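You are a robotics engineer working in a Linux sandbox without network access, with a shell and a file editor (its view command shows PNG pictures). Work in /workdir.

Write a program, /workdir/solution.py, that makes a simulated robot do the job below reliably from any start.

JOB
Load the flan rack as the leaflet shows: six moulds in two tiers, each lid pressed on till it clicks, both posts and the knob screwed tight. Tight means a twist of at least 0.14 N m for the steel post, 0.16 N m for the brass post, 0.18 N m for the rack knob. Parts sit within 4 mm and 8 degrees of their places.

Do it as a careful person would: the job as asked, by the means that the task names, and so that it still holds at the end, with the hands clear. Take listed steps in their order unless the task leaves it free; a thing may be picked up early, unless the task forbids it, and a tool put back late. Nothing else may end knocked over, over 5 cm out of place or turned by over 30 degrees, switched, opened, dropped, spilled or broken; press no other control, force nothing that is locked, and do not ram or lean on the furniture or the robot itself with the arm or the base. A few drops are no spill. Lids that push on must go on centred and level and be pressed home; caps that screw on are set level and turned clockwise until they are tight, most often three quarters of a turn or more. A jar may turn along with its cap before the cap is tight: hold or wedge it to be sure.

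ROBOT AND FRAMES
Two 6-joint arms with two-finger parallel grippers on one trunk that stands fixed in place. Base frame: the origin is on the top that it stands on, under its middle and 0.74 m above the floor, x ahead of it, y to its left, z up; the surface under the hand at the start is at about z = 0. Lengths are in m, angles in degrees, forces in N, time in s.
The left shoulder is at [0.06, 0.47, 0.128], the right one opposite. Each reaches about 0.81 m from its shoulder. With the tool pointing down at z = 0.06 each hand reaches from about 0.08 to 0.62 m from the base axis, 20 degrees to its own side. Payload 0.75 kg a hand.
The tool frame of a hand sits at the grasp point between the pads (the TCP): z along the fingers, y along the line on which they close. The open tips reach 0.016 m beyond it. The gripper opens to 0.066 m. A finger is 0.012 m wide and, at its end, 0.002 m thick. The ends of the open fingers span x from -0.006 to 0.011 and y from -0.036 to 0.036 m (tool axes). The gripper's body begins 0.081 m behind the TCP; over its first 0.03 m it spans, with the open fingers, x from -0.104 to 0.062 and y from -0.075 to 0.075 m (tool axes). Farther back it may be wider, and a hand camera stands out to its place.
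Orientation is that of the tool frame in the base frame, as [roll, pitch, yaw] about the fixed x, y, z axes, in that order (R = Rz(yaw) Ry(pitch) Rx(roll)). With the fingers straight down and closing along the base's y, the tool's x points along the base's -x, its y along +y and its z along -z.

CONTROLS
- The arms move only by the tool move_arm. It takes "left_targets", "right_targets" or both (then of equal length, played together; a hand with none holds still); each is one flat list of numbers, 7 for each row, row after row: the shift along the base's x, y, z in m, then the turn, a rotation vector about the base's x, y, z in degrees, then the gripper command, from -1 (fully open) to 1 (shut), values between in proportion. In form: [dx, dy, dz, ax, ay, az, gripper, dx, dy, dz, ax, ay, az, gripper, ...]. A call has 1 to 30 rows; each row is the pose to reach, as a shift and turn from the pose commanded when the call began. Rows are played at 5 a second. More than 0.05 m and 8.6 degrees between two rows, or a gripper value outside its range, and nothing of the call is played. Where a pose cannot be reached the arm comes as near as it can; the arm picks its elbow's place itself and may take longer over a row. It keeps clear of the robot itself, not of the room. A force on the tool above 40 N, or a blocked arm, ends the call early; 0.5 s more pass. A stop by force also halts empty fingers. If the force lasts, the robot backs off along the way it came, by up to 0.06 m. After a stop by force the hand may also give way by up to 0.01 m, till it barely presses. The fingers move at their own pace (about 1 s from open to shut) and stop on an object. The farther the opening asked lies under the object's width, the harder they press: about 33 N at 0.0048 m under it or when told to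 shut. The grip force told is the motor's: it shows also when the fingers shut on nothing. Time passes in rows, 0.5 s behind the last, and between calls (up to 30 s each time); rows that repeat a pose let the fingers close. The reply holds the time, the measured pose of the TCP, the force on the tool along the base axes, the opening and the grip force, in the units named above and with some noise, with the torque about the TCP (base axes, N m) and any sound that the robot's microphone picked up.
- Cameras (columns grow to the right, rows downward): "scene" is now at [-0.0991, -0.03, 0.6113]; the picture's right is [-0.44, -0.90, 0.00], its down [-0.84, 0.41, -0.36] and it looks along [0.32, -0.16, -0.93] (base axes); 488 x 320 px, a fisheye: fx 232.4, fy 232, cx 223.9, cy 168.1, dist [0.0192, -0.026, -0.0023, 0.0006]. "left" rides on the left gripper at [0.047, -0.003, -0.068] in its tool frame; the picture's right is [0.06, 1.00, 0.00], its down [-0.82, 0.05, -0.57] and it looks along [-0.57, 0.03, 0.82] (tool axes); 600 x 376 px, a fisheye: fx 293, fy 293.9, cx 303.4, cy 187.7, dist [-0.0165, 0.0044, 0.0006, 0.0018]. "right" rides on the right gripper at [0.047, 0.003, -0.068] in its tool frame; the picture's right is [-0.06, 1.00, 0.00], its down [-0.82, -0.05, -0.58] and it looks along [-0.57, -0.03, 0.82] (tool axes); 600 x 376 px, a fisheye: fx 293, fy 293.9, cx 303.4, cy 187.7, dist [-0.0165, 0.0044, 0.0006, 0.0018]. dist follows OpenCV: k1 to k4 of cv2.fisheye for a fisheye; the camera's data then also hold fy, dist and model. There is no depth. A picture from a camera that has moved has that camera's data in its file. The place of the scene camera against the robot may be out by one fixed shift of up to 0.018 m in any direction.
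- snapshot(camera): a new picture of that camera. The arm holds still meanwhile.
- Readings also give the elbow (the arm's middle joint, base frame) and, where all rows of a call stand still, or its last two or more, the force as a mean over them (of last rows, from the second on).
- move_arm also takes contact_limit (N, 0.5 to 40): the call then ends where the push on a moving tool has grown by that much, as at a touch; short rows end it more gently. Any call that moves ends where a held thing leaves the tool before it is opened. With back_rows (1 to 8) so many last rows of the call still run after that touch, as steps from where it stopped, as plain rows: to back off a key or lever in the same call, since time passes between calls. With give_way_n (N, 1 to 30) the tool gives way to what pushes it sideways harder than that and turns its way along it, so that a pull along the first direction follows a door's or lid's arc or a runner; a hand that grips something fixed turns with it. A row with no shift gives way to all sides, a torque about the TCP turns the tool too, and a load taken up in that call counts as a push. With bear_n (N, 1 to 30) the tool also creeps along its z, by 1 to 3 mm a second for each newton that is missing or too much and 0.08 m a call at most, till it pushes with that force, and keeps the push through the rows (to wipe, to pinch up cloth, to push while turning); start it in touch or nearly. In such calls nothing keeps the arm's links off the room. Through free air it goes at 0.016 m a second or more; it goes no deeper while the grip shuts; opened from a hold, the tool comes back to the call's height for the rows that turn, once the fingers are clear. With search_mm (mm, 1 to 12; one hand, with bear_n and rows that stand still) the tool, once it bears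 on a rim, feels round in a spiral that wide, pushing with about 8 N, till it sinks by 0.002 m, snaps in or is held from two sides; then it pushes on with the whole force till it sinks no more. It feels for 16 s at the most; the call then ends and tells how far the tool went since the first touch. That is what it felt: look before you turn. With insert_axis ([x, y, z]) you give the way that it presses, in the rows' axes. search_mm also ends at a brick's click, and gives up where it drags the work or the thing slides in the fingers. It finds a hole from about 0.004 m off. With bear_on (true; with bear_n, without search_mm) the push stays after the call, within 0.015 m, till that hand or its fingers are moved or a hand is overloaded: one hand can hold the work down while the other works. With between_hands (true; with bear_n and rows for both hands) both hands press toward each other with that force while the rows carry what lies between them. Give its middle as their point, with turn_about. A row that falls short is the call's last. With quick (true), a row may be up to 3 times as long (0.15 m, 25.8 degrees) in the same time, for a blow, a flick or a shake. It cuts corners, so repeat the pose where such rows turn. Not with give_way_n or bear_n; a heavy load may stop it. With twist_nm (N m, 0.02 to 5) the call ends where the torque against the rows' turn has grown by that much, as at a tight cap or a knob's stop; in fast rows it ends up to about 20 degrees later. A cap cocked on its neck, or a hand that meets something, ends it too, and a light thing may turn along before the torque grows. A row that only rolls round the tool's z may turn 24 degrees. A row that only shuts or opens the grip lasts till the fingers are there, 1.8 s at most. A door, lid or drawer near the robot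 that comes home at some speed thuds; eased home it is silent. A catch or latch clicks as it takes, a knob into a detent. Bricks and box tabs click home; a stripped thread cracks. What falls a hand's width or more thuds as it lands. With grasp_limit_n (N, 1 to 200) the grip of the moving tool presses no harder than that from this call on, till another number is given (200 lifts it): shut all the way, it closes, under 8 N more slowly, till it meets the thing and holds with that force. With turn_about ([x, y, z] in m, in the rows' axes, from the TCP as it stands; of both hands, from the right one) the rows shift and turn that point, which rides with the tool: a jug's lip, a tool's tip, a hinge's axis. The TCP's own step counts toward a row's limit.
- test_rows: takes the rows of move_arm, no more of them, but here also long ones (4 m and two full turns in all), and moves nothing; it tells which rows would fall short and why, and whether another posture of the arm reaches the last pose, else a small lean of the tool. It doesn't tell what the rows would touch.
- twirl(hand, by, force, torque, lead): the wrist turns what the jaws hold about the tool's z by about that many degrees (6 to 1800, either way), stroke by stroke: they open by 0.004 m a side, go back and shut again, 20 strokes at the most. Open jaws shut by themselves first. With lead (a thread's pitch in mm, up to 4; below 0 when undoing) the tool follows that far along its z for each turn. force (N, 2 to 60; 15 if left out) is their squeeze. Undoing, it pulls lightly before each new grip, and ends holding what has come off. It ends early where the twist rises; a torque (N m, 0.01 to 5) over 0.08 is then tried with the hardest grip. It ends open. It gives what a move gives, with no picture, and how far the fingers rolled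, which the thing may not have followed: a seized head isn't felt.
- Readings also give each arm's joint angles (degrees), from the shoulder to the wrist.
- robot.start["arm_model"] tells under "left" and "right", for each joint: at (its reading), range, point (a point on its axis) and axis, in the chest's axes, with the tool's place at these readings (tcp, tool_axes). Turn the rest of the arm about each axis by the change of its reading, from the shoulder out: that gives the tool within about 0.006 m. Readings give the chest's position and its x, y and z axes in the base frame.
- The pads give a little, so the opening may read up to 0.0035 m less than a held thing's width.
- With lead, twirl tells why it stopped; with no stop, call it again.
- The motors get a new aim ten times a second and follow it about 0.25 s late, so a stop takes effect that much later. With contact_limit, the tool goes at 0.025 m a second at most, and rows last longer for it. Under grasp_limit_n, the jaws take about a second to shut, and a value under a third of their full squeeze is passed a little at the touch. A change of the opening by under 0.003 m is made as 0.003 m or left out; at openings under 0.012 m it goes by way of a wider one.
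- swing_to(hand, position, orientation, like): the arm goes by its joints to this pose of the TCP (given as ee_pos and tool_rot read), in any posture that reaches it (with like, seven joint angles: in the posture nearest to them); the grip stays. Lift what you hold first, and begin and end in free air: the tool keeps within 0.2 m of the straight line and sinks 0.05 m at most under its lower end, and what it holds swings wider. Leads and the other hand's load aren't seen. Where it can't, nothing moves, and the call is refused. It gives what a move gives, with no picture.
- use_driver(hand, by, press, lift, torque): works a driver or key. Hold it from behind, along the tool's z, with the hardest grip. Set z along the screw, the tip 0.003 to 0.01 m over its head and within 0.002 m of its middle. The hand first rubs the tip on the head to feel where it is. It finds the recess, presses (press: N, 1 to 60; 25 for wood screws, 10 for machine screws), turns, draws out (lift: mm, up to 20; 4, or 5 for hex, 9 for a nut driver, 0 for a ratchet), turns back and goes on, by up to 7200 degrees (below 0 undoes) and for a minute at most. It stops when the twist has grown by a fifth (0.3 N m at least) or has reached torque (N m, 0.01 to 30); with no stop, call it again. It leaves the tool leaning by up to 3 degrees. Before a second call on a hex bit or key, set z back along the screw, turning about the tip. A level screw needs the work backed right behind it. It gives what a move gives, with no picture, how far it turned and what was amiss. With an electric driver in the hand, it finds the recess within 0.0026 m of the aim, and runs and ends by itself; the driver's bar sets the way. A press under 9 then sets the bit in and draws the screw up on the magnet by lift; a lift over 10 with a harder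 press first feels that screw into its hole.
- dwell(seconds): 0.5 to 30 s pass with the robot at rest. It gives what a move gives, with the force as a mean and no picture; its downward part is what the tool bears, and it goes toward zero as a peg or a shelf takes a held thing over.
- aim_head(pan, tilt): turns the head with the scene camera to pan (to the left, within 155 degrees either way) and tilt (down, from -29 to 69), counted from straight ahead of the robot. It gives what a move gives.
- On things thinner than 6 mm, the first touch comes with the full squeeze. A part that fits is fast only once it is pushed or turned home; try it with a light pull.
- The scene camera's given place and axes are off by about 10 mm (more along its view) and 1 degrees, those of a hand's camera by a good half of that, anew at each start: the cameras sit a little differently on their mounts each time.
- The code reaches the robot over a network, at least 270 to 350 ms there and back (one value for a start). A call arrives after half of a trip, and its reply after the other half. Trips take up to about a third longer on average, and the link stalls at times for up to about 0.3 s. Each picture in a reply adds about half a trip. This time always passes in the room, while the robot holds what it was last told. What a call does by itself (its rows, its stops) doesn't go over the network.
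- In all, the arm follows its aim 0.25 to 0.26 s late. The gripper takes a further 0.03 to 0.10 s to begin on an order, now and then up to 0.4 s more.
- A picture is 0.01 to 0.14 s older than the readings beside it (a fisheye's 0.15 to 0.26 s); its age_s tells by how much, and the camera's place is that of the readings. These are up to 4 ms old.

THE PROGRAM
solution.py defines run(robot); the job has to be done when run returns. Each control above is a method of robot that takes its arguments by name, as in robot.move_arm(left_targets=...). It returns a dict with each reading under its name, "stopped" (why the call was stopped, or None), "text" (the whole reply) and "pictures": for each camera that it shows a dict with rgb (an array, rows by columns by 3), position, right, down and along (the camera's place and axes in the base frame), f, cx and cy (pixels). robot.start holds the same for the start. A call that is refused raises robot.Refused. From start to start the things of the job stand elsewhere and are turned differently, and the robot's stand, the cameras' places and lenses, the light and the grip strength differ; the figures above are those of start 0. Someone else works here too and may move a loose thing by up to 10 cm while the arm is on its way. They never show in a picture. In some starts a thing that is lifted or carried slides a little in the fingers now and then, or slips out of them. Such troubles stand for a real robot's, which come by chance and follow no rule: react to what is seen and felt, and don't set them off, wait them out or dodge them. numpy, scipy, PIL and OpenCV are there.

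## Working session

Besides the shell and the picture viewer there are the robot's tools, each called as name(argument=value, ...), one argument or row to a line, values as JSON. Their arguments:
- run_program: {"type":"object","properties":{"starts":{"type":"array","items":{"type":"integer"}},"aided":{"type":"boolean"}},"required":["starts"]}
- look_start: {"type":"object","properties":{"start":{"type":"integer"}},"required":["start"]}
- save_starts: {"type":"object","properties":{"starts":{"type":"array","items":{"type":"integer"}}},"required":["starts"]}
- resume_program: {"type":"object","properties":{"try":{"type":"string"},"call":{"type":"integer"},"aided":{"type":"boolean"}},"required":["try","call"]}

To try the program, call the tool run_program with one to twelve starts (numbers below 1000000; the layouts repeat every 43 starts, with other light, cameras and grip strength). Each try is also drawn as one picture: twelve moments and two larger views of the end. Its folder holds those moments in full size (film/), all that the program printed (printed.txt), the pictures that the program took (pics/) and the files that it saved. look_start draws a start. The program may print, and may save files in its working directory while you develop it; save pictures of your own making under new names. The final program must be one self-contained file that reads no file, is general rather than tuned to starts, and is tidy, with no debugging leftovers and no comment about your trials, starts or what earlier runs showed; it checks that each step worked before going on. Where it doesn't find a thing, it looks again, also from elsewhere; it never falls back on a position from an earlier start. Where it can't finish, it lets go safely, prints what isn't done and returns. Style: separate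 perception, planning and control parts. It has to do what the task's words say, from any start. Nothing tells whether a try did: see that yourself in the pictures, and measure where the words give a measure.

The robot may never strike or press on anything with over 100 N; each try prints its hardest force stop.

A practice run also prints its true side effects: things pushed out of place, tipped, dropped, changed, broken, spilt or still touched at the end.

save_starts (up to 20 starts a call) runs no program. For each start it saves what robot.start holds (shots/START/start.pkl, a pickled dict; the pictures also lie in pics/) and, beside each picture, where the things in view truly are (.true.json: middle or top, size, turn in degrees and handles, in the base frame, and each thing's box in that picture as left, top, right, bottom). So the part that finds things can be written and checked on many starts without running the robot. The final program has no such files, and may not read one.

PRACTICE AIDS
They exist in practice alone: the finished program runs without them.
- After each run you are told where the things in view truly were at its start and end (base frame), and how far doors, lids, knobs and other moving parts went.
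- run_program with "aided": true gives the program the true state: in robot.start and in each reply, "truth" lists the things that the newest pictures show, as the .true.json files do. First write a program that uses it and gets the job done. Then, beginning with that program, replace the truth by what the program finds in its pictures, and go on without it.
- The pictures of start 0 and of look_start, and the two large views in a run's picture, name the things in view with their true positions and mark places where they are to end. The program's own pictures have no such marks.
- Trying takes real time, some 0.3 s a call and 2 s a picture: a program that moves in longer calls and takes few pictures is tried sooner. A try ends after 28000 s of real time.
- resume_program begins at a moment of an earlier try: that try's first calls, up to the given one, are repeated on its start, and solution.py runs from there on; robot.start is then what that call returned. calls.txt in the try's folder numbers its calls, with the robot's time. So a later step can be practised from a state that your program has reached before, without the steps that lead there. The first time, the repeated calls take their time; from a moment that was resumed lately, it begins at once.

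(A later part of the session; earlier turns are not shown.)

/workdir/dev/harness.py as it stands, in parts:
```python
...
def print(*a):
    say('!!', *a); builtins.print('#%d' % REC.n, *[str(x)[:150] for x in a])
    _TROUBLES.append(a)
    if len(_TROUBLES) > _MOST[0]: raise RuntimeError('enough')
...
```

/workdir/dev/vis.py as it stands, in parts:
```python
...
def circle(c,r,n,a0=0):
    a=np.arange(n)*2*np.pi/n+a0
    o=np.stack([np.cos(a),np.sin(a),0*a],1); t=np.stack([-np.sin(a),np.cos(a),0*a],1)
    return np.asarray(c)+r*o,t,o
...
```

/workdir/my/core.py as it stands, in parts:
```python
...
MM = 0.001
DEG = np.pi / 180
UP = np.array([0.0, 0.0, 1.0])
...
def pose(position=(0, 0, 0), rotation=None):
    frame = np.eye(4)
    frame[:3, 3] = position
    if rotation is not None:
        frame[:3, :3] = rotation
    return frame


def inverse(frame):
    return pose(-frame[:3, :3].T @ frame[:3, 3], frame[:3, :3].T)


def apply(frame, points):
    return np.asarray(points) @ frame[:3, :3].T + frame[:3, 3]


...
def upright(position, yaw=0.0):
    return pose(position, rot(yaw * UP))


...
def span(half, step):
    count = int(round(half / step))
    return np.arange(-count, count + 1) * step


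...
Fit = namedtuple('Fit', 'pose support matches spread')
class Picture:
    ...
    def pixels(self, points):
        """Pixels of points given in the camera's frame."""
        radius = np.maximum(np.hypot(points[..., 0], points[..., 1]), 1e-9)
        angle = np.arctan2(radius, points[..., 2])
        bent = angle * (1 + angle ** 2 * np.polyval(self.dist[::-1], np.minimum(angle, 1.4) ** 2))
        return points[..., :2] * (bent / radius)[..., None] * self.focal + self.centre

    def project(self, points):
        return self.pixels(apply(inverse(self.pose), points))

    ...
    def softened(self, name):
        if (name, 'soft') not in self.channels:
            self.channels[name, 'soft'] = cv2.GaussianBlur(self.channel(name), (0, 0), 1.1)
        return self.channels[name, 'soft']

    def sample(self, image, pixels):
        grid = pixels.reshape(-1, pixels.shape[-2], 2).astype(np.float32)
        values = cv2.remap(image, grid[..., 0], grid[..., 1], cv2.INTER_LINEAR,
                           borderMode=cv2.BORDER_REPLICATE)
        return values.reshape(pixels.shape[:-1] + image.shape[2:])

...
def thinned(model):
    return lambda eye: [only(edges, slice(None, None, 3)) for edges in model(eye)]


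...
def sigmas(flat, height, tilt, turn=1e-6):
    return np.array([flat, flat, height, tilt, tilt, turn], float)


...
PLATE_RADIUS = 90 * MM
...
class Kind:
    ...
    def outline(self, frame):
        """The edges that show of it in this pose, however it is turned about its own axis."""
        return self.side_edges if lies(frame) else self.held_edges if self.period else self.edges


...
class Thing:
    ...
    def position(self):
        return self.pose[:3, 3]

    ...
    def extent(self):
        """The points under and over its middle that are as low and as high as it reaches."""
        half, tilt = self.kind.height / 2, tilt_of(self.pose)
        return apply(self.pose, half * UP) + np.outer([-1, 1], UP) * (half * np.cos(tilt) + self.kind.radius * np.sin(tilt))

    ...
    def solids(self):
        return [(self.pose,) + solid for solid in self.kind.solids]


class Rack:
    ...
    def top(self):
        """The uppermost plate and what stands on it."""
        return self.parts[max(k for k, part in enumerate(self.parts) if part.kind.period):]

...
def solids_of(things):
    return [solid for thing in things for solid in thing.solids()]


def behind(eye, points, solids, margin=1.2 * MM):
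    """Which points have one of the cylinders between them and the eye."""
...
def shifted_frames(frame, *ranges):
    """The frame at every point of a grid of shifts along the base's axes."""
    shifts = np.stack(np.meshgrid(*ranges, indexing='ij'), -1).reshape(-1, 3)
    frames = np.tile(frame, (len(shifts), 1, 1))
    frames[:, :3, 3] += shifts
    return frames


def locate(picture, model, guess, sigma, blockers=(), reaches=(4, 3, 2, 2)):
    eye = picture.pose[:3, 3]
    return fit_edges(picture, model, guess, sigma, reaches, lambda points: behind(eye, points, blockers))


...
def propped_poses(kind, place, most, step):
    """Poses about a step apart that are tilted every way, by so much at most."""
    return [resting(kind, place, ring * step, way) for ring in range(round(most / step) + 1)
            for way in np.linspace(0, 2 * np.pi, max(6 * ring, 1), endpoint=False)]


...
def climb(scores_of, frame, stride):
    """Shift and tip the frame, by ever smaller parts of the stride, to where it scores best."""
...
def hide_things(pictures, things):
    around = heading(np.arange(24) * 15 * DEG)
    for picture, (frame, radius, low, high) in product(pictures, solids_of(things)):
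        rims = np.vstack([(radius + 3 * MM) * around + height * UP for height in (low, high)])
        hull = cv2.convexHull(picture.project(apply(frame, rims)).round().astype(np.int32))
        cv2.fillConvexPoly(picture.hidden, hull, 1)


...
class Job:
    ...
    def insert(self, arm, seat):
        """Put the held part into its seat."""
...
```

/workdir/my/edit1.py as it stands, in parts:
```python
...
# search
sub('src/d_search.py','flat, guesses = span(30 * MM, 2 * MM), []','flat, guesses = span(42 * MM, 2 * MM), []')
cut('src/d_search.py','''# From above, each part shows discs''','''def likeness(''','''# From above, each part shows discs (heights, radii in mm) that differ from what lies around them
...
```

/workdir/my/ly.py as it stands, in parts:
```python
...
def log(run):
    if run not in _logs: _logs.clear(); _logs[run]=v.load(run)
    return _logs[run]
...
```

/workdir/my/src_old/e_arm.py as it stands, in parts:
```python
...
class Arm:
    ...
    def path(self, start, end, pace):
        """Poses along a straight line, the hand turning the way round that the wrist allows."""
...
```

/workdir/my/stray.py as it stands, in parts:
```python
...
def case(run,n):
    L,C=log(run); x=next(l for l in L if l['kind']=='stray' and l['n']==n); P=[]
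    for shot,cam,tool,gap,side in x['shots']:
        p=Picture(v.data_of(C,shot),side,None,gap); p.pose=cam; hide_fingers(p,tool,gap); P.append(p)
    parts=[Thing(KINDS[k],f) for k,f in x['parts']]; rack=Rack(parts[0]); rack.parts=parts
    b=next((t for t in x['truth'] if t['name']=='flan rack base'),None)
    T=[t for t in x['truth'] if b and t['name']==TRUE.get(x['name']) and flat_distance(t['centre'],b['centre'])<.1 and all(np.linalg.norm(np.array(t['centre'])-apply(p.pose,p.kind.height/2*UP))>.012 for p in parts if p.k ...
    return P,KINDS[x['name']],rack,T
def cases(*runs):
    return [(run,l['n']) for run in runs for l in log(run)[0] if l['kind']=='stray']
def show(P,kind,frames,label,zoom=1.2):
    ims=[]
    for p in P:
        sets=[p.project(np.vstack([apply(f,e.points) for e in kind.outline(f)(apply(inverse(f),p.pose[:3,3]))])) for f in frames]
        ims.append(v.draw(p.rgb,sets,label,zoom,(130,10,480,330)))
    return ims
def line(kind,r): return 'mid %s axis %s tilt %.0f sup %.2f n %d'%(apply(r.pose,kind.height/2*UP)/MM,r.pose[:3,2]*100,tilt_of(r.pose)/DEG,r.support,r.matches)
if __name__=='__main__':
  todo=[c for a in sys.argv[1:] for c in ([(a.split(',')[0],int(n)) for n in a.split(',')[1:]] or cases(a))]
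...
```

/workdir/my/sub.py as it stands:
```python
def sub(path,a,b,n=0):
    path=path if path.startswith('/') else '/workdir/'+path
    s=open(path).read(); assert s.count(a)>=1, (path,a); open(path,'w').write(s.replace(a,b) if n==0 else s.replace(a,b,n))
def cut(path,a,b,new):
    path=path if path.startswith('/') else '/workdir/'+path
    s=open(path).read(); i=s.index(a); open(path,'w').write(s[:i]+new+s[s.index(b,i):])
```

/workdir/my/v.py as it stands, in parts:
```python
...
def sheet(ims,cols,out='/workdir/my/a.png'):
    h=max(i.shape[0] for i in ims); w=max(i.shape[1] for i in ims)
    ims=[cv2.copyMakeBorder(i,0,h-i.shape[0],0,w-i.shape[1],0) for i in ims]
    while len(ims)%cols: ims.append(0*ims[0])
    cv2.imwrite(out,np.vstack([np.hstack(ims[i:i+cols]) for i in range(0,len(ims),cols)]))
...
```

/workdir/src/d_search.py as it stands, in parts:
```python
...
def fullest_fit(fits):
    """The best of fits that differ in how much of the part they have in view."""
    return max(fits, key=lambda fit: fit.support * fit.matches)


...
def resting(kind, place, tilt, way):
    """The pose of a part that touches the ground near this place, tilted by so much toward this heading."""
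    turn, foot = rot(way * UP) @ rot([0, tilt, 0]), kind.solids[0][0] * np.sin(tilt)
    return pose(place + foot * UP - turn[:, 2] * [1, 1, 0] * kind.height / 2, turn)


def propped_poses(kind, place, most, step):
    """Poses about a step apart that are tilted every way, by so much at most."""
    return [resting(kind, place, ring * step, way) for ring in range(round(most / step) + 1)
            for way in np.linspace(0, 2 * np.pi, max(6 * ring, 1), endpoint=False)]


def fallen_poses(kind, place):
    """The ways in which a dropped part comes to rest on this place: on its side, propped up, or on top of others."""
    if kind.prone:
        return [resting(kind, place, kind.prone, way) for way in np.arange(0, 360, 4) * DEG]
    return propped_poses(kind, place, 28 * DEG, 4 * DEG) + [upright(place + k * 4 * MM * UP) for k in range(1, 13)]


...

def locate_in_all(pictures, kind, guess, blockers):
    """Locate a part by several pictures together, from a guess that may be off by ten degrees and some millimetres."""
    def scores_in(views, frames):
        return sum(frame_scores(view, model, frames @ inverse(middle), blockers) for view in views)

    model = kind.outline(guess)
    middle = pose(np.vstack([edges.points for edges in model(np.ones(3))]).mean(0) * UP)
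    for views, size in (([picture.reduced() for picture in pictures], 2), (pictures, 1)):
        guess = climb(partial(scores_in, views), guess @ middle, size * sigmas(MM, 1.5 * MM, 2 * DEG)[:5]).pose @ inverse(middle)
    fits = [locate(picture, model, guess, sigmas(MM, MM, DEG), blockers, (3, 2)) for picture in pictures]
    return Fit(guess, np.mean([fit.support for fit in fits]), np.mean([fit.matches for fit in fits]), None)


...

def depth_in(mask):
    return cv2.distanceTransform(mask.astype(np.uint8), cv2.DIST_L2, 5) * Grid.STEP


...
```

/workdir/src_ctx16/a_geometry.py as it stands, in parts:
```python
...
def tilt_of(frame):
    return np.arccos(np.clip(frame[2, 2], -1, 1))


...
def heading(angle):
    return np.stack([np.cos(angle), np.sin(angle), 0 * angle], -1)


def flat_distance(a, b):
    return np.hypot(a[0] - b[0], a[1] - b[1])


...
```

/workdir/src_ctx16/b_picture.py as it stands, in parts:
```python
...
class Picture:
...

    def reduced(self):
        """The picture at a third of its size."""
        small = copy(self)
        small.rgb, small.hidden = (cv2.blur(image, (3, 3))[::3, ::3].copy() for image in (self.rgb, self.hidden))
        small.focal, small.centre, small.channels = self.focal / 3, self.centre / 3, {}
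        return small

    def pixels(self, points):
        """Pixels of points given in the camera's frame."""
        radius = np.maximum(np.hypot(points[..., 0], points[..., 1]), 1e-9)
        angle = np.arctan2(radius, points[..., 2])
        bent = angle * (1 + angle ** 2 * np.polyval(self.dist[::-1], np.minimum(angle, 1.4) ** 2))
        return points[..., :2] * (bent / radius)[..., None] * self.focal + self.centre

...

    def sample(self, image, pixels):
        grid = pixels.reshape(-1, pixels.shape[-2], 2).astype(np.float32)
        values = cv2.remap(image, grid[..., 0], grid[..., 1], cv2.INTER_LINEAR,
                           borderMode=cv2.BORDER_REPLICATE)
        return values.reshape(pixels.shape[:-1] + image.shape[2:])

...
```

View /workdir/my/a.png

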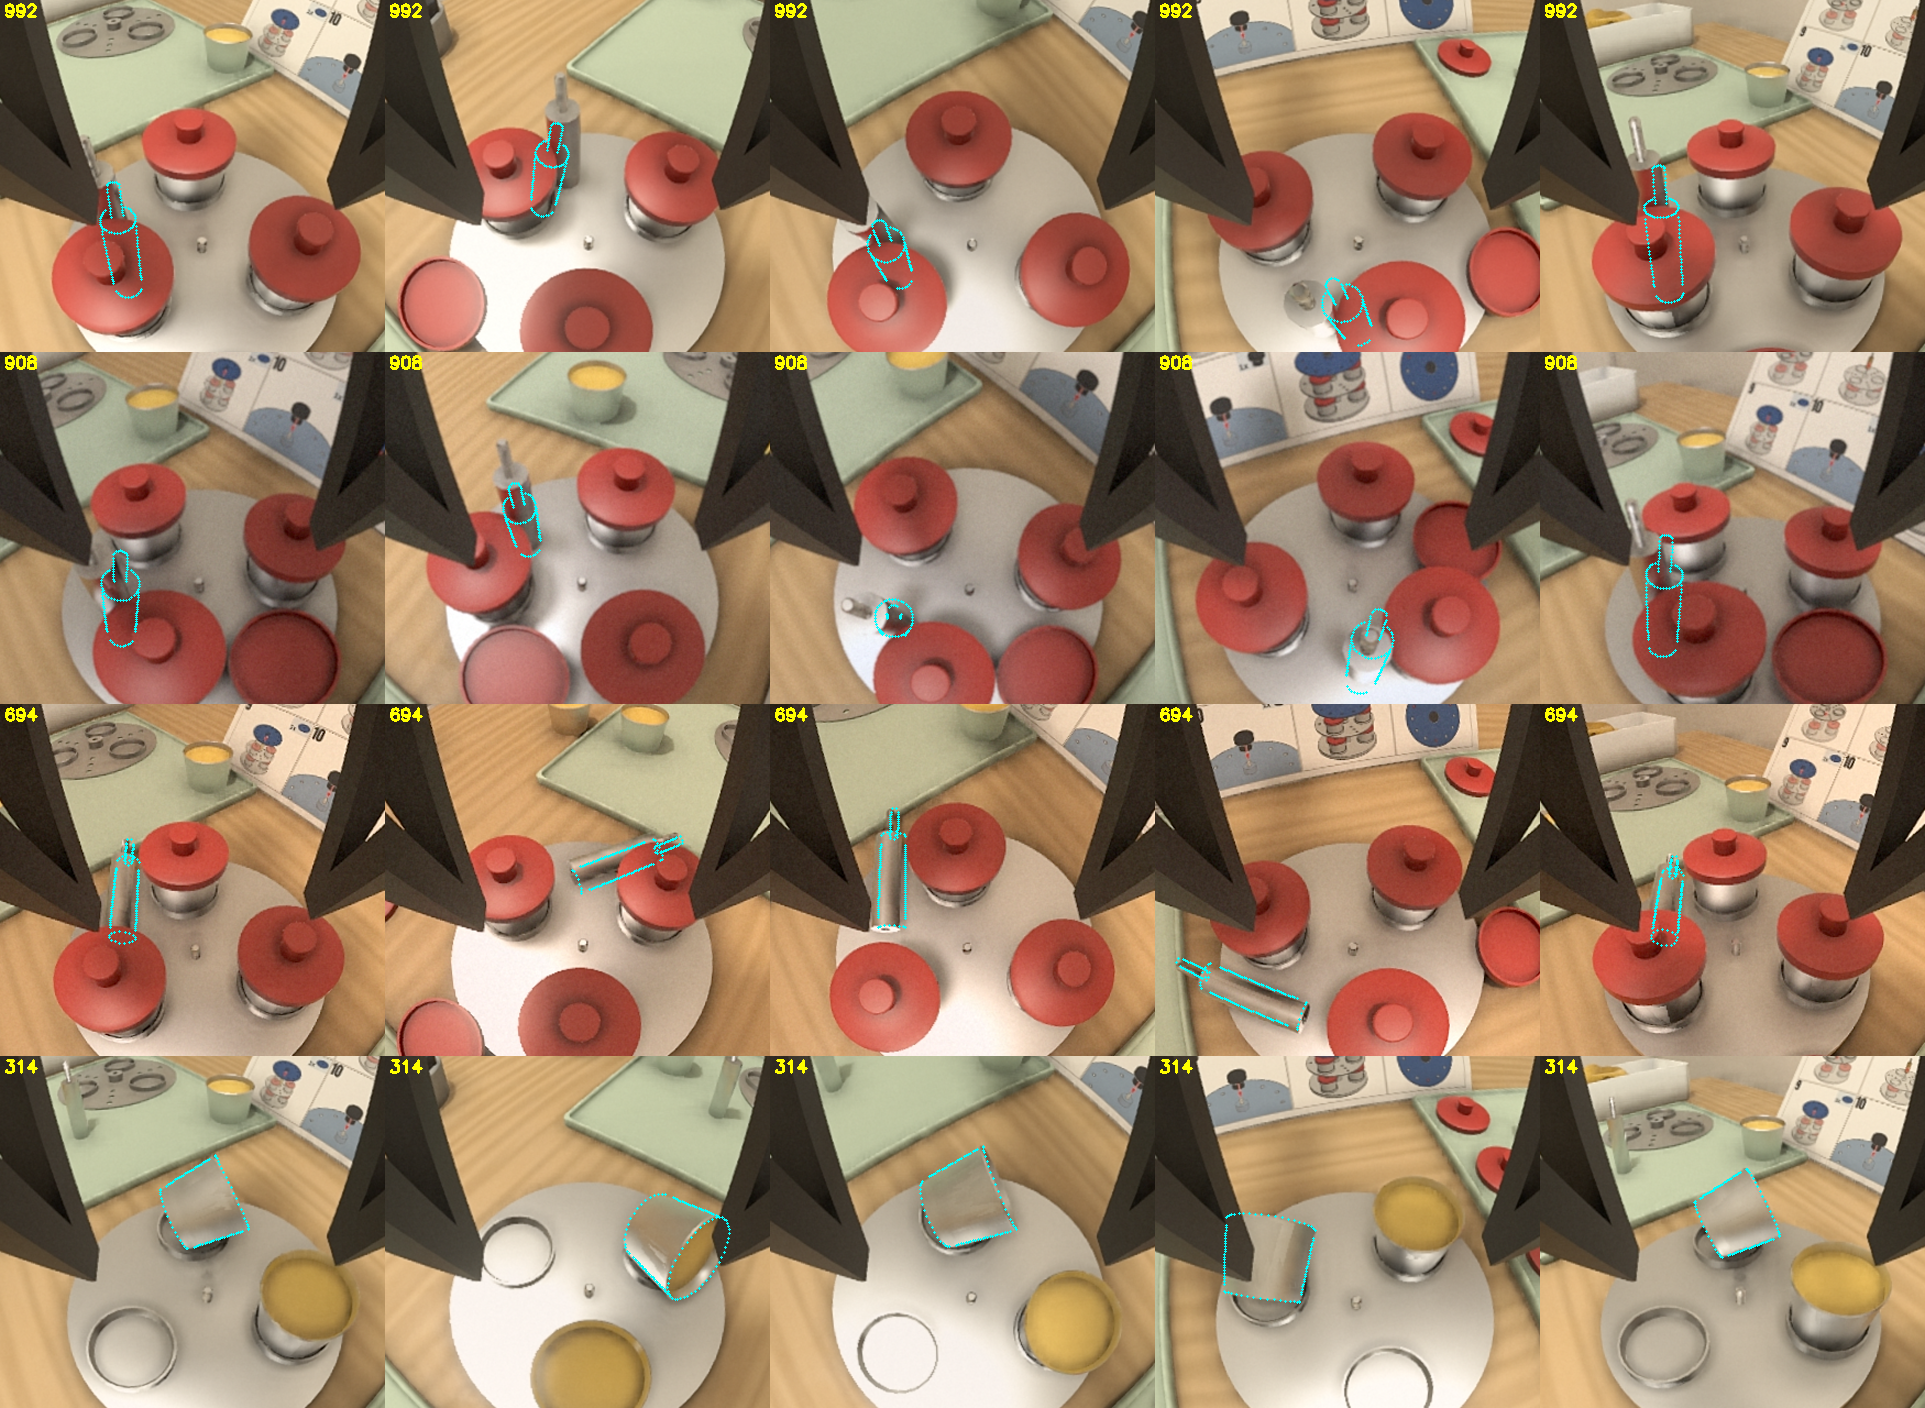

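```bash
cd /workdir/my && cat > s3.py <<'EOF'
from stray import *
def grain(picture, blur, known):
    rows, columns = np.gradient(np.log(picture.softened('colour') + 20), axis=(0, 1))
    doubled = ((columns + 1j * rows) ** 2).mean(-1)
    size = np.abs(doubled)
    field = np.dstack([doubled.real, doubled.imag]) * ((1 - known) / (cv2.dilate(size, np.ones((5, 5))) + 0.012 ** 2))[..., None]
    return blur * cv2.GaussianBlur(field.astype(np.float32), (0, 0), blur)
def known_mask(picture, rack):
    mask = picture.hidden.copy()
    pts = np.vstack([e.points for e in rack.edges(apply(inverse(rack.base.pose), picture.pose[:3, 3]))])
    for x, y in picture.project(apply(rack.base.pose, pts)).round().astype(int):
        cv2.circle(mask, (int(x), int(y)), 3, 1, -1)
    return mask
def gscores(views, model, frames, blockers=()):
    middle, scores = frames[len(frames) // 2], 0
    for picture, field in views:
        eye = picture.pose[:3, 3]
        edges = model(apply(inverse(middle), eye))
        points, along = (np.vstack([e[k] for e in edges]) for k in (0, 1))
        way = picture.project(apply(middle, points + 1e-4 * along)) - picture.project(apply(middle, points))
        angle = 2 * np.arctan2(way[:, 1], way[:, 0])
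        weights = -np.c_[np.cos(angle), np.sin(angle)] * ~behind(eye, apply(middle, points), blockers)[:, None]
        local = (inverse(picture.pose) @ frames).astype(np.float32)
        at = picture.pixels(points.astype(np.float32) @ local[:, :3, :3].transpose(0, 2, 1) + local[:, None, :3, 3])
        scores = scores + np.einsum('fpk,pk->f', picture.sample(field, at), weights) / np.sqrt(len(points))
    return scores / len(views)
def search(pictures, kind, rack, verbose=True):
    plate, *standing = rack.top()
    hide_things(pictures, [part for part in standing if part.kind is kind])
    coarse, fine = ([(p, grain(p, b, known_mask(p, rack))) for p in pictures] for b in (3, 1))
    flat = span(85 * MM, 5 * MM)
    place = plate.position + plate.kind.solids[0][2] * UP
    heights = np.arange(0, max([8 * MM] + [part.extent[1, 2] - place[2] for part in standing if not part.kind.twist]), 7 * MM)
    B = solids_of(standing)
    def likeliest(frame):
        frames = shifted_frames(frame, flat, flat, heights)
        frames = frames[np.linalg.norm((frames - frame)[:, :2, 3], axis=1) < 88 * MM]
        scores = gscores(coarse, thinned(kind.outline(frame)), frames)
        return scores.max(), frames[scores.argmax()]
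    guesses = sorted(map(likeliest, propped_poses(kind, place, (90 if kind.prone else 45) * DEG, 15 * DEG)), key=lambda g: -g[0])
    fits = []
    for s, guess in guesses[:8]:
        model = kind.outline(guess)
        middle = pose(np.vstack([edges.points for edges in model(np.ones(3))]).mean(0) * UP)
        for views, size in ((coarse, 1.5), (fine, 0.7)):
            c = climb(lambda frames: gscores(views, model, frames @ inverse(middle), B), guess @ middle, size * sigmas(MM, 1.5 * MM, 2 * DEG)[:5])
            guess = c.pose @ inverse(middle)
        F = [locate(p, model, guess, sigmas(MM, MM, DEG), B, (3, 2)) for p in pictures]
        fits.append((c.support, s, Fit(guess, np.mean([f.support for f in F]), np.mean([f.matches for f in F]), None)))
    fits.sort(key=lambda f: -f[0])
    for c, s, f in [fits[0]] + [f for f in fits if np.linalg.norm(f[2].pose[:3,3]-fits[0][2].pose[:3,3])>.01][:1]: print('    fine %.2f coarse %.2f' % (c, s), line(kind, f))
    return fits[0][2]
if __name__=='__main__':
  todo=[c for a in sys.argv[1:] for c in ([(a.split(',')[0],int(n)) for n in a.split(',')[1:]] or cases(a))]; ims=[]
  for run,n in todo:
        P,kind,rack,T=case(run,n); t0=time.process_time()
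        print(run,n,kind.name,[(np.array(t['centre'])/MM,t['tilt']) for t in T],flush=True)
        r=search(P,kind,rack); print('    %.0fs'%(time.process_time()-t0)); ims+=show(P,kind,[r.pose],str(n),1.1)
  v.sheet(ims,5)
EOF
(python s3.py 041_start27,992,314,216 > o1.txt &  python s3.py 041_start26,908,970 041_start28,694,746 > o2.txt; wait; cat o1.txt o2.txt)
```

```text
041_start27 992 steel post [(array([264., -42.,  60.]), 0)]
    fine 2.51 coarse 2.51 mid [401.4 -58.3  49. ] axis [10.9 99.4 -1. ] tilt 91 sup 0.29 n 31
    fine 2.48 coarse 2.62 mid [396.9 -58.   53.3] axis [ 21.7  97.  -11.1] tilt 96 sup 0.23 n 27
    24s
041_start27 314 mould [(array([335., -29.,  41.]), 69)]
    fine 3.37 coarse 2.54 mid [340.7 -30.3  41. ] axis [ 87.7 -32.2  35.8] tilt 69 sup 0.70 n 56
    fine 2.03 coarse 2.30 mid [332.1 -14.8  43.6] axis [  3.6  63.4  77.2] tilt 39 sup 0.00 n 0
    17s
041_start27 216 mould [(array([335., -29.,  41.]), 69), (array([233., -31.,  35.]), 0)]
    fine 3.15 coarse 2.27 mid [340.7 -30.3  41.1] axis [ 87.7 -32.3  35.5] tilt 69 sup 0.72 n 58
    fine 1.94 coarse 2.47 mid [337.7 -25.2  48.6] axis [ 91.3 -29.4  28.3] tilt 74 sup 0.25 n 19
    6s
041_start26 908 steel post [(array([325., -58.,  60.]), 0)]
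    fine 2.24 coarse 2.24 mid [467.9 -37.   42.5] axis [11.9 99.1 -6. ] tilt 93 sup 0.37 n 36
    fine 2.03 coarse 2.42 mid [469.4 -38.2  43.2] axis [-23.4 -92.2  30.8] tilt 72 sup 0.24 n 29
    28s
041_start26 970 steel post [(array([325., -58.,  60.]), 0)]
    fine 2.33 coarse 2.49 mid [470.1 -39.3  41.6] axis [11.9 99.1 -6.4] tilt 94 sup 0.38 n 36
    fine 1.99 coarse 2.24 mid [471.5 -48.   51.7] axis [-56.3  46.   68.7] tilt 47 sup 0.25 n 30
    27s
041_start28 694 steel post [(array([ 315.,   14.,   23.]), 90)]
    fine 2.89 coarse 2.67 mid [ 314.7    7.8   23.5] axis [ 49.7  85.6 -14.2] tilt 98 sup 0.40 n 43
    fine 2.63 coarse 2.64 mid [303.7 -10.3  25.4] axis [-52.4 -85.1   4.2] tilt 88 sup 0.43 n 37
    31s
041_start28 746 steel post [(array([ 315.,   14.,   23.]), 90)]
    fine 2.97 coarse 2.76 mid [ 314.4    5.6   27.6] axis [ 37.3  81.  -45.2] tilt 117 sup 0.37 n 42
    fine 2.45 coarse 2.57 mid [ 309.2   12.7   18.8] axis [ 53.6  73.  -42.4] tilt 115 sup 0.35 n 35
    28s
```

```bash
cd /workdir/my && cat > s4.py <<'EOF'
from s3 import *
ims=[]
for run,n in (('041_start27',992),('041_start26',908),('041_start26',970),('041_start28',694),('041_start28',746)):
    P,kind,rack,T=case(run,n); plate,*standing=rack.top(); B=solids_of(standing)
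    coarse, fine = ([(p, grain(p, b, known_mask(p, rack))) for p in P] for b in (3, 1))
    place = plate.position + plate.kind.solids[0][2] * UP
    frames=shifted_frames(upright(place),span(84*MM,3*MM),span(84*MM,3*MM),[0]); s=gscores(coarse,kind.edges,frames)
    print(run,n,[(np.array(t['centre'])/MM,t['tilt']) for t in T])
    for k in range(3):
        g=frames[s.argmax()]; c0=s.max(); s[np.linalg.norm((frames-g)[:,:2,3],axis=1)<.012]=-9
        c=climb(lambda f:gscores(fine,kind.edges,f,B),g,sigmas(MM,.5*MM,.01*DEG)[:5])
        F=[locate(p,kind.edges,c.pose,sigmas(MM,MM,DEG),B,(3,2)) for p in P]
        print('   coarse %.2f fine %.2f'%(c0,c.support),c.pose[:3,3]/MM,['%.2f'%f.support for f in F])
EOF
python s4.py
```

```text
041_start27 992 [(array([264., -42.,  60.]), 0)]
   coarse 2.05 fine 0.55 [ 338.1 -124.7   10.3] ['0.33', '0.18', '0.10', '0.16', '0.00']
   coarse 1.88 fine 0.43 [ 311.7 -119.7   11.9] ['0.15', '0.00', '0.14', '0.14', '0.11']
   coarse 1.86 fine 0.48 [ 318.8 -132.5   16.4] ['0.22', '0.14', '0.16', '0.13', '0.20']
041_start26 908 [(array([325., -58.,  60.]), 0)]
   coarse 2.23 fine 0.68 [ 369.2 -101.4    8.9] ['0.27', '0.29', '0.28', '0.18', '0.13']
   coarse 1.60 fine 2.51 [327.  -57.4  13.6] ['0.68', '0.72', '0.52', '0.79', '0.71']
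   coarse 1.46 fine 0.60 [ 355.  -105.9   14.2] ['0.18', '0.17', '0.28', '0.31', '0.10']
041_start26 970 [(array([325., -58.,  60.]), 0)]
   coarse 2.06 fine 0.60 [366.9 -99.8  18.2] ['0.20', '0.19', '0.18', '0.19', '0.14']
   coarse 1.53 fine 2.36 [326.8 -57.6  14.1] ['0.73', '0.81', '0.69', '0.68', '0.67']
   coarse 1.42 fine -0.30 [ 367.7 -150.7   17.8] ['0.25', '0.08', '0.34', '0.00', '0.23']
041_start28 694 [(array([ 315.,   14.,   23.]), 90)]
   coarse 1.57 fine 0.53 [ 348.5 -114.3    9.9] ['0.35', '0.31', '0.27', '0.24', '0.34']
   coarse 1.48 fine 0.38 [ 324.2 -109.8   10.5] ['0.29', '0.11', '0.23', '0.19', '0.15']
   coarse 1.40 fine 0.33 [307.1 -37.   12.3] ['0.24', '0.20', '0.19', '0.15', '0.22']
041_start28 746 [(array([ 315.,   14.,   23.]), 90)]
   coarse 1.68 fine 0.38 [ 324.5 -111.    14. ] ['0.19', '0.09', '0.16', '0.15', '0.25']
   coarse 1.43 fine 0.50 [ 349.  -112.6   10.7] ['0.23', '0.25', '0.29', '0.24', '0.20']
   coarse 1.39 fine 0.41 [305.3 -38.5  10.7] ['0.24', '0.13', '0.26', '0.27', '0.16']
```

```bash
cd /workdir && python - <<'EOF'
import sys; sys.path.insert(0,'my')
from sub import *
b='src/b_picture.py'; d='src/d_search.py'
cut(b,'    def reduced(self):','    def pixels(self','')
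sub(b,'''    def sample(self, image, pixels):''','''    def grain(self, blur):
        """How the edges near each pixel run: cosine and sine of twice their angle, fading where there is none."""
        down, right = np.gradient(np.log(self.softened('colour') + 20), axis=(0, 1))
        doubled = ((down - 1j * right) ** 2).mean(-1)
        doubled *= (1 - self.hidden) / (cv2.dilate(np.abs(doubled), np.ones((5, 5))) + 0.012 ** 2)
        return blur * cv2.GaussianBlur(np.dstack([doubled.real, doubled.imag]), (0, 0), blur)

    def sample(self, image, pixels):''')
cut(d,'def locate_in_all(','def depth_in(','''def grain_scores(views, model, frames, blockers=()):
    """How well the model's edges run with the grain in each trial frame; a view is a picture and its grain."""
    middle, scores = frames[len(frames) // 2], 0
    for picture, grain in views:
        eye = picture.pose[:3, 3]
        points, along = (np.vstack(rows) for rows in zip(*(edges[:2] for edges in model(apply(inverse(middle), eye)))))
        way = picture.project(apply(middle, points + 1e-4 * along)) - picture.project(apply(middle, points))
        weights = heading(2 * np.arctan2(way[:, 1], way[:, 0]))[:, :2] / np.sqrt(len(points))
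        weights[behind(eye, apply(middle, points), blockers)] = 0
        local = inverse(picture.pose) @ frames
        at = picture.pixels((points @ local[:, :3, :3].transpose(0, 2, 1) + local[:, None, :3, 3]).astype(np.float32))
        scores = scores + np.einsum('fpk,pk->f', picture.sample(grain, at), weights)
    return scores


def locate_in_all(coarse, fine, kind, guess, blockers):
    """Locate a part by several views together, from a guess that may be off by ten degrees and some millimetres."""
    def scores_in(views, frames):
        return grain_scores(views, model, frames @ inverse(middle), blockers)

    model = kind.outline(guess)
    middle = pose(np.vstack([edges.points for edges in model(np.ones(3))]).mean(0) * UP)
    for views, size in ((coarse, 1.5), (fine, 0.7)):
        stride = size * sigmas(MM, 1.5 * MM, 2 * DEG if tilt_of(guess) > DEG else 0)[:5]
        guess = climb(partial(scores_in, views), guess @ middle, stride).pose @ inverse(middle)
    fits = [locate(picture, model, guess, sigmas(MM, MM, DEG), blockers, (3, 2)) for picture, _ in fine]
    return Fit(guess, np.mean([fit.support for fit in fits]), np.mean([fit.matches for fit in fits]), None)


def search_stray(pictures, kind, rack):
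    """Locate a small part that has fallen on the uppermost tier of the rack."""
    def likeliest(frame):
        frames = shifted_frames(frame, flat, flat, heights)
        middles = frames[:, :3, 3] + frame[:3, 2] * kind.height / 3
        free = flat_distance(middles.T, floor) < PLATE_RADIUS
        for part in standing:
            free &= (flat_distance(middles.T, part.position) > part.kind.radius) | (
                middles[:, 2] > part.position[2] + part.kind.bears + 8 * MM)
        scores = grain_scores(coarse, thinned(kind.outline(frame)), frames[free])
        return scores.max(), frames[free][scores.argmax()]

    plate, *standing = rack.top()
    hide_things(pictures, [part for part in standing if part.kind is kind])
    for picture in pictures:
        for edges in rack.edges(apply(inverse(rack.base.pose), picture.pose[:3, 3])):
            for pixel in picture.project(apply(rack.base.pose, edges.points)).round().astype(int):
                cv2.circle(picture.hidden, pixel.tolist(), 3, 1, -1)
    coarse, fine = ([(picture, picture.grain(blur)) for picture in pictures] for blur in (3, 1))
    floor, flat = plate.position + plate.kind.solids[0][2] * UP, span(PLATE_RADIUS, 5 * MM)
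    tops = [part.extent[1, 2] - floor[2] for part in standing if not part.kind.twist]
    heights, fits = np.arange(0, max(tops + [8 * MM]), 7 * MM), []
    for tilt in np.arange(7 if kind.prone else 3) * 15 * DEG:
        guesses = sorted(map(likeliest, propped_poses(kind, floor, tilt, 15 * DEG)), key=lambda guess: -guess[0])
        fits += [locate_in_all(coarse, fine, kind, guess, solids_of(standing)) for _, guess in guesses[:2]]
    return fullest_fit(fits)


''')
cut(d,'def propped_poses(','def fallen_poses(','''def propped_poses(kind, place, tilt, step):
    """Poses about a step apart that have this tilt."""
    return [resting(kind, place, tilt, way)
            for way in np.linspace(0, 2 * np.pi, max(6 * round(tilt / step), 1), endpoint=False)]


''')
sub(d,"    return propped_poses(kind, place, 28 * DEG, 4 * DEG) + [upright(place + k * 4 * MM * UP) for k in range(1, 13)]",
"""    return ([frame for tilt in range(0, 30, 4) for frame in propped_poses(kind, place, tilt * DEG, 4 * DEG)]
            + [upright(place + height * MM * UP) for height in range(4, 50, 4)])""")
EOF
grep -n "copy" src/*.py; grep -n "def flat_distance" -A3 src/a_geometry.py; sh my/build.sh; cd my; (python stray.py 041_start27 041_start28,183,497,694 > o1.txt 2>&1 &  python stray.py 041_start26,153,483,568,809,908,970 041_start28,746,845 > o2.txt 2>&1; wait; cat o1.txt o2.txt)
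```

```text
src/a_geometry.py:7:from copy import copy
src/d_search.py:260:    score, found = score.copy(), []
86:def flat_distance(a, b):
87-    return np.hypot(a[0] - b[0], a[1] - b[1])
88-
89-
041_start27 216 mould mid [340.7 -30.3  41.1] axis [ 87.7 -32.2  35.6] tilt 69 sup 0.73 n 51 9s [(array([335., -29.,  41.]), 69), (array([233., -31.,  35.]), 0)]
041_start27 314 mould mid [340.7 -30.3  40.9] axis [ 87.8 -31.9  35.8] tilt 69 sup 0.77 n 55 17s [(array([335., -29.,  41.]), 69)]
041_start27 546 mould mid [377.2 -59.4  37.9] axis [ 73.5 -66.7  12.3] tilt 83 sup 0.80 n 58 14s [(array([372., -58.,  38.]), 83)]
041_start27 665 lid mid [ 354.2 -117.6   63.7] axis [ 20.3   7.2  97.7] tilt 12 sup 0.74 n 50 4s [(array([ 256., -161.,   11.]), 177), (array([ 349., -117.,   64.]), 12)]
041_start27 992 steel post mid [398.8 -53.8  51. ] axis [-15.5  96.8  19.9] tilt 78 sup 0.29 n 31 25s [(array([264., -42.,  60.]), 0)]
041_start28 183 mould mid [314.3  -1.9  40. ] axis [-22.9  10.1  96.8] tilt 14 sup 0.80 n 42 8s [(array([316.,  -1.,  39.]), 14)]
041_start28 497 lid mid [ 343.4 -109.1   65.1] axis [-17.8   7.5  98.1] tilt 11 sup 0.78 n 57 5s [(array([ 345., -109.,   65.]), 11)]
041_start28 694 steel post mid [ 314.7    7.8   23.5] axis [ 49.7  85.6 -14.2] tilt 98 sup 0.37 n 37 31s [(array([ 315.,   14.,   23.]), 90)]
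041_start26 153 mould mid [332.8 -59.2  38.7] axis [  0.8  25.9  96.6] tilt 15 sup 0.72 n 41 9s [(array([331., -59.,  39.]), 13)]
041_start26 483 lid mid [ 380.7 -134.7   27.6] axis [-9.8 -6.5 99.3] tilt 7 sup 0.73 n 54 3s [(array([ 379., -135.,   28.]), 7)]
041_start26 568 lid mid [ 372.  -143.5   35.6] axis [  4.3 -17.1  98.4] tilt 10 sup 0.40 n 26 5s [(array([ 370., -141.,   25.]), 180)]
041_start26 809 lid mid [ 372.5 -143.6   35.1] axis [  7.9 -18.4  98. ] tilt 12 sup 0.39 n 24 4s [(array([ 370., -141.,   25.]), 180)]
041_start26 908 steel post mid [471.  -30.1  40. ] axis [ 36.1  89.2 -27.1] tilt 106 sup 0.38 n 42 26s [(array([325., -58.,  60.]), 0)]
041_start26 970 steel post mid [472.  -28.4  40.4] axis [ 29.9  92.7 -22.7] tilt 103 sup 0.38 n 40 27s [(array([325., -58.,  60.]), 0)]
041_start28 746 steel post mid [ 316.4    9.2   25.6] axis [51.4 85.6 -5.3] tilt 93 sup 0.44 n 42 29s [(array([ 315.,   14.,   23.]), 90)]
041_start28 845 steel post mid [ 315.6    9.3   24.2] axis [ 50.   85.9 -10.9] tilt 96 sup 0.40 n 39 34s [(array([ 315.,   14.,   23.]), 90)]
```

```bash
cd /workdir && python - <<'EOF'
import sys; sys.path.insert(0,'my')
from sub import *
d='src/d_search.py'
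sub('src/a_geometry.py','from copy import copy\n','')
cut(d,'def search_stray(','def depth_in(','''def hide_rack_edges(picture, rack):
    for edges in rack.edges(apply(inverse(rack.base.pose), picture.pose[:3, 3])):
        for pixel in picture.project(apply(rack.base.pose, edges.points)).round().astype(int):
            cv2.circle(picture.hidden, pixel.tolist(), 3, 1, -1)


def search_stray(pictures, kind, rack):
    """Locate a small part that has fallen on the uppermost tier of the rack."""
    def likeliest(frame):
        frames = shifted_frames(frame, flat, flat, heights)
        scores = grain_scores(coarse, thinned(kind.outline(frame)), frames)
        for part, along in product(standing, (0, kind.height / 2)):
            at = (frames[:, :3, 3] + along * frame[:3, 2]).T
            scores *= (flat_distance(at, part.position) > part.kind.radius) | (at[2] > part.position[2] + part.kind.bears)
        return scores.max(), frames[scores.argmax()]

    plate, *standing = rack.top()
    hide_things(pictures, [part for part in standing if part.kind is kind])
    for picture in pictures:
        hide_rack_edges(picture, rack)
    coarse, fine = ([(picture, picture.grain(blur)) for picture in pictures] for blur in (3, 1))
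    floor = plate.position + plate.kind.solids[0][2] * UP
    places, flat = [floor, *(floor + 60 * MM * heading(np.arange(6) * 60 * DEG))], span(30 * MM, 5 * MM)
    tops = [part.extent[1, 2] - floor[2] for part in standing if not part.kind.twist]
    heights, fits = np.arange(0, max(tops + [8 * MM]), 7 * MM), []
    for tilt in np.arange(7 if kind.prone else 3) * 15 * DEG:
        guesses = [likeliest(frame) for place in places for frame in propped_poses(kind, place, tilt, 15 * DEG)]
        guesses.sort(key=lambda guess: -guess[0])
        fits += [locate_in_all(coarse, fine, kind, guess, solids_of(standing)) for _, guess in guesses[:3]]
    return fullest_fit(fits)


''')
EOF
sh my/build.sh; cd my; (python stray.py 041_start27 041_start28,183,497,694 > o1.txt 2>&1 &  python stray.py 041_start26,153,483,568,809,908,970 041_start28,746 > o2.txt 2>&1; wait; cat o1.txt o2.txt)
```

```text
041_start27 216 mould mid [340.6 -30.3  41.1] axis [ 87.8 -32.3  35.2] tilt 69 sup 0.72 n 50 11s [(array([335., -29.,  41.]), 69), (array([233., -31.,  35.]), 0)]
041_start27 314 mould mid [340.7 -30.3  40.9] axis [ 87.8 -32.   35.6] tilt 69 sup 0.76 n 55 20s [(array([335., -29.,  41.]), 69)]
041_start27 546 mould mid [377.2 -59.4  37.9] axis [ 73.5 -66.7  12.3] tilt 83 sup 0.80 n 58 20s [(array([372., -58.,  38.]), 83)]
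041_start27 665 lid mid [ 354.2 -117.6   63.7] axis [ 20.1   7.3  97.7] tilt 12 sup 0.74 n 50 6s [(array([ 256., -161.,   11.]), 177), (array([ 349., -117.,   64.]), 12)]
041_start27 992 steel post mid [270.2 -42.2  59.8] axis [ -0.   -1.2 100. ] tilt 1 sup 0.78 n 48 39s [(array([264., -42.,  60.]), 0)]
041_start28 183 mould mid [314.3  -1.7  39.8] axis [-22.7   9.8  96.9] tilt 14 sup 0.80 n 42 16s [(array([316.,  -1.,  39.]), 14)]
041_start28 497 lid mid [ 343.4 -109.1   65. ] axis [-17.5   7.4  98.2] tilt 11 sup 0.78 n 56 7s [(array([ 345., -109.,   65.]), 11)]
041_start28 694 steel post mid [ 312.6    4.2   23.9] axis [ 42.6  82.9 -36.2] tilt 111 sup 0.40 n 39 39s [(array([ 315.,   14.,   23.]), 90)]
041_start26 153 mould mid [332.8 -59.2  38.8] axis [  0.7  25.7  96.6] tilt 15 sup 0.73 n 41 17s [(array([331., -59.,  39.]), 13)]
041_start26 483 lid mid [ 380.7 -134.7   27.6] axis [-10.1  -6.2  99.3] tilt 7 sup 0.73 n 54 7s [(array([ 379., -135.,   28.]), 7)]
041_start26 568 lid mid [ 373.  -141.9   35.1] axis [12.6 -5.5 99.1] tilt 8 sup 0.37 n 27 6s [(array([ 370., -141.,   25.]), 180)]
041_start26 809 lid mid [376.8 -15.7  61.7] axis [   0.    0.  100.] tilt 0 sup 0.79 n 19 9s [(array([ 370., -141.,   25.]), 180)]
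041_start26 908 steel post mid [327.  -57.5  59.7] axis [   0.    0.  100.] tilt 0 sup 0.70 n 51 38s [(array([325., -58.,  60.]), 0)]
041_start26 970 steel post mid [326.8 -57.6  59.8] axis [   0.    0.  100.] tilt 0 sup 0.72 n 49 38s [(array([325., -58.,  60.]), 0)]
041_start28 746 steel post mid [ 313.7    3.    29.4] axis [-36.2 -81.3  45.6] tilt 63 sup 0.42 n 44 34s [(array([ 315.,   14.,   23.]), 90)]
```

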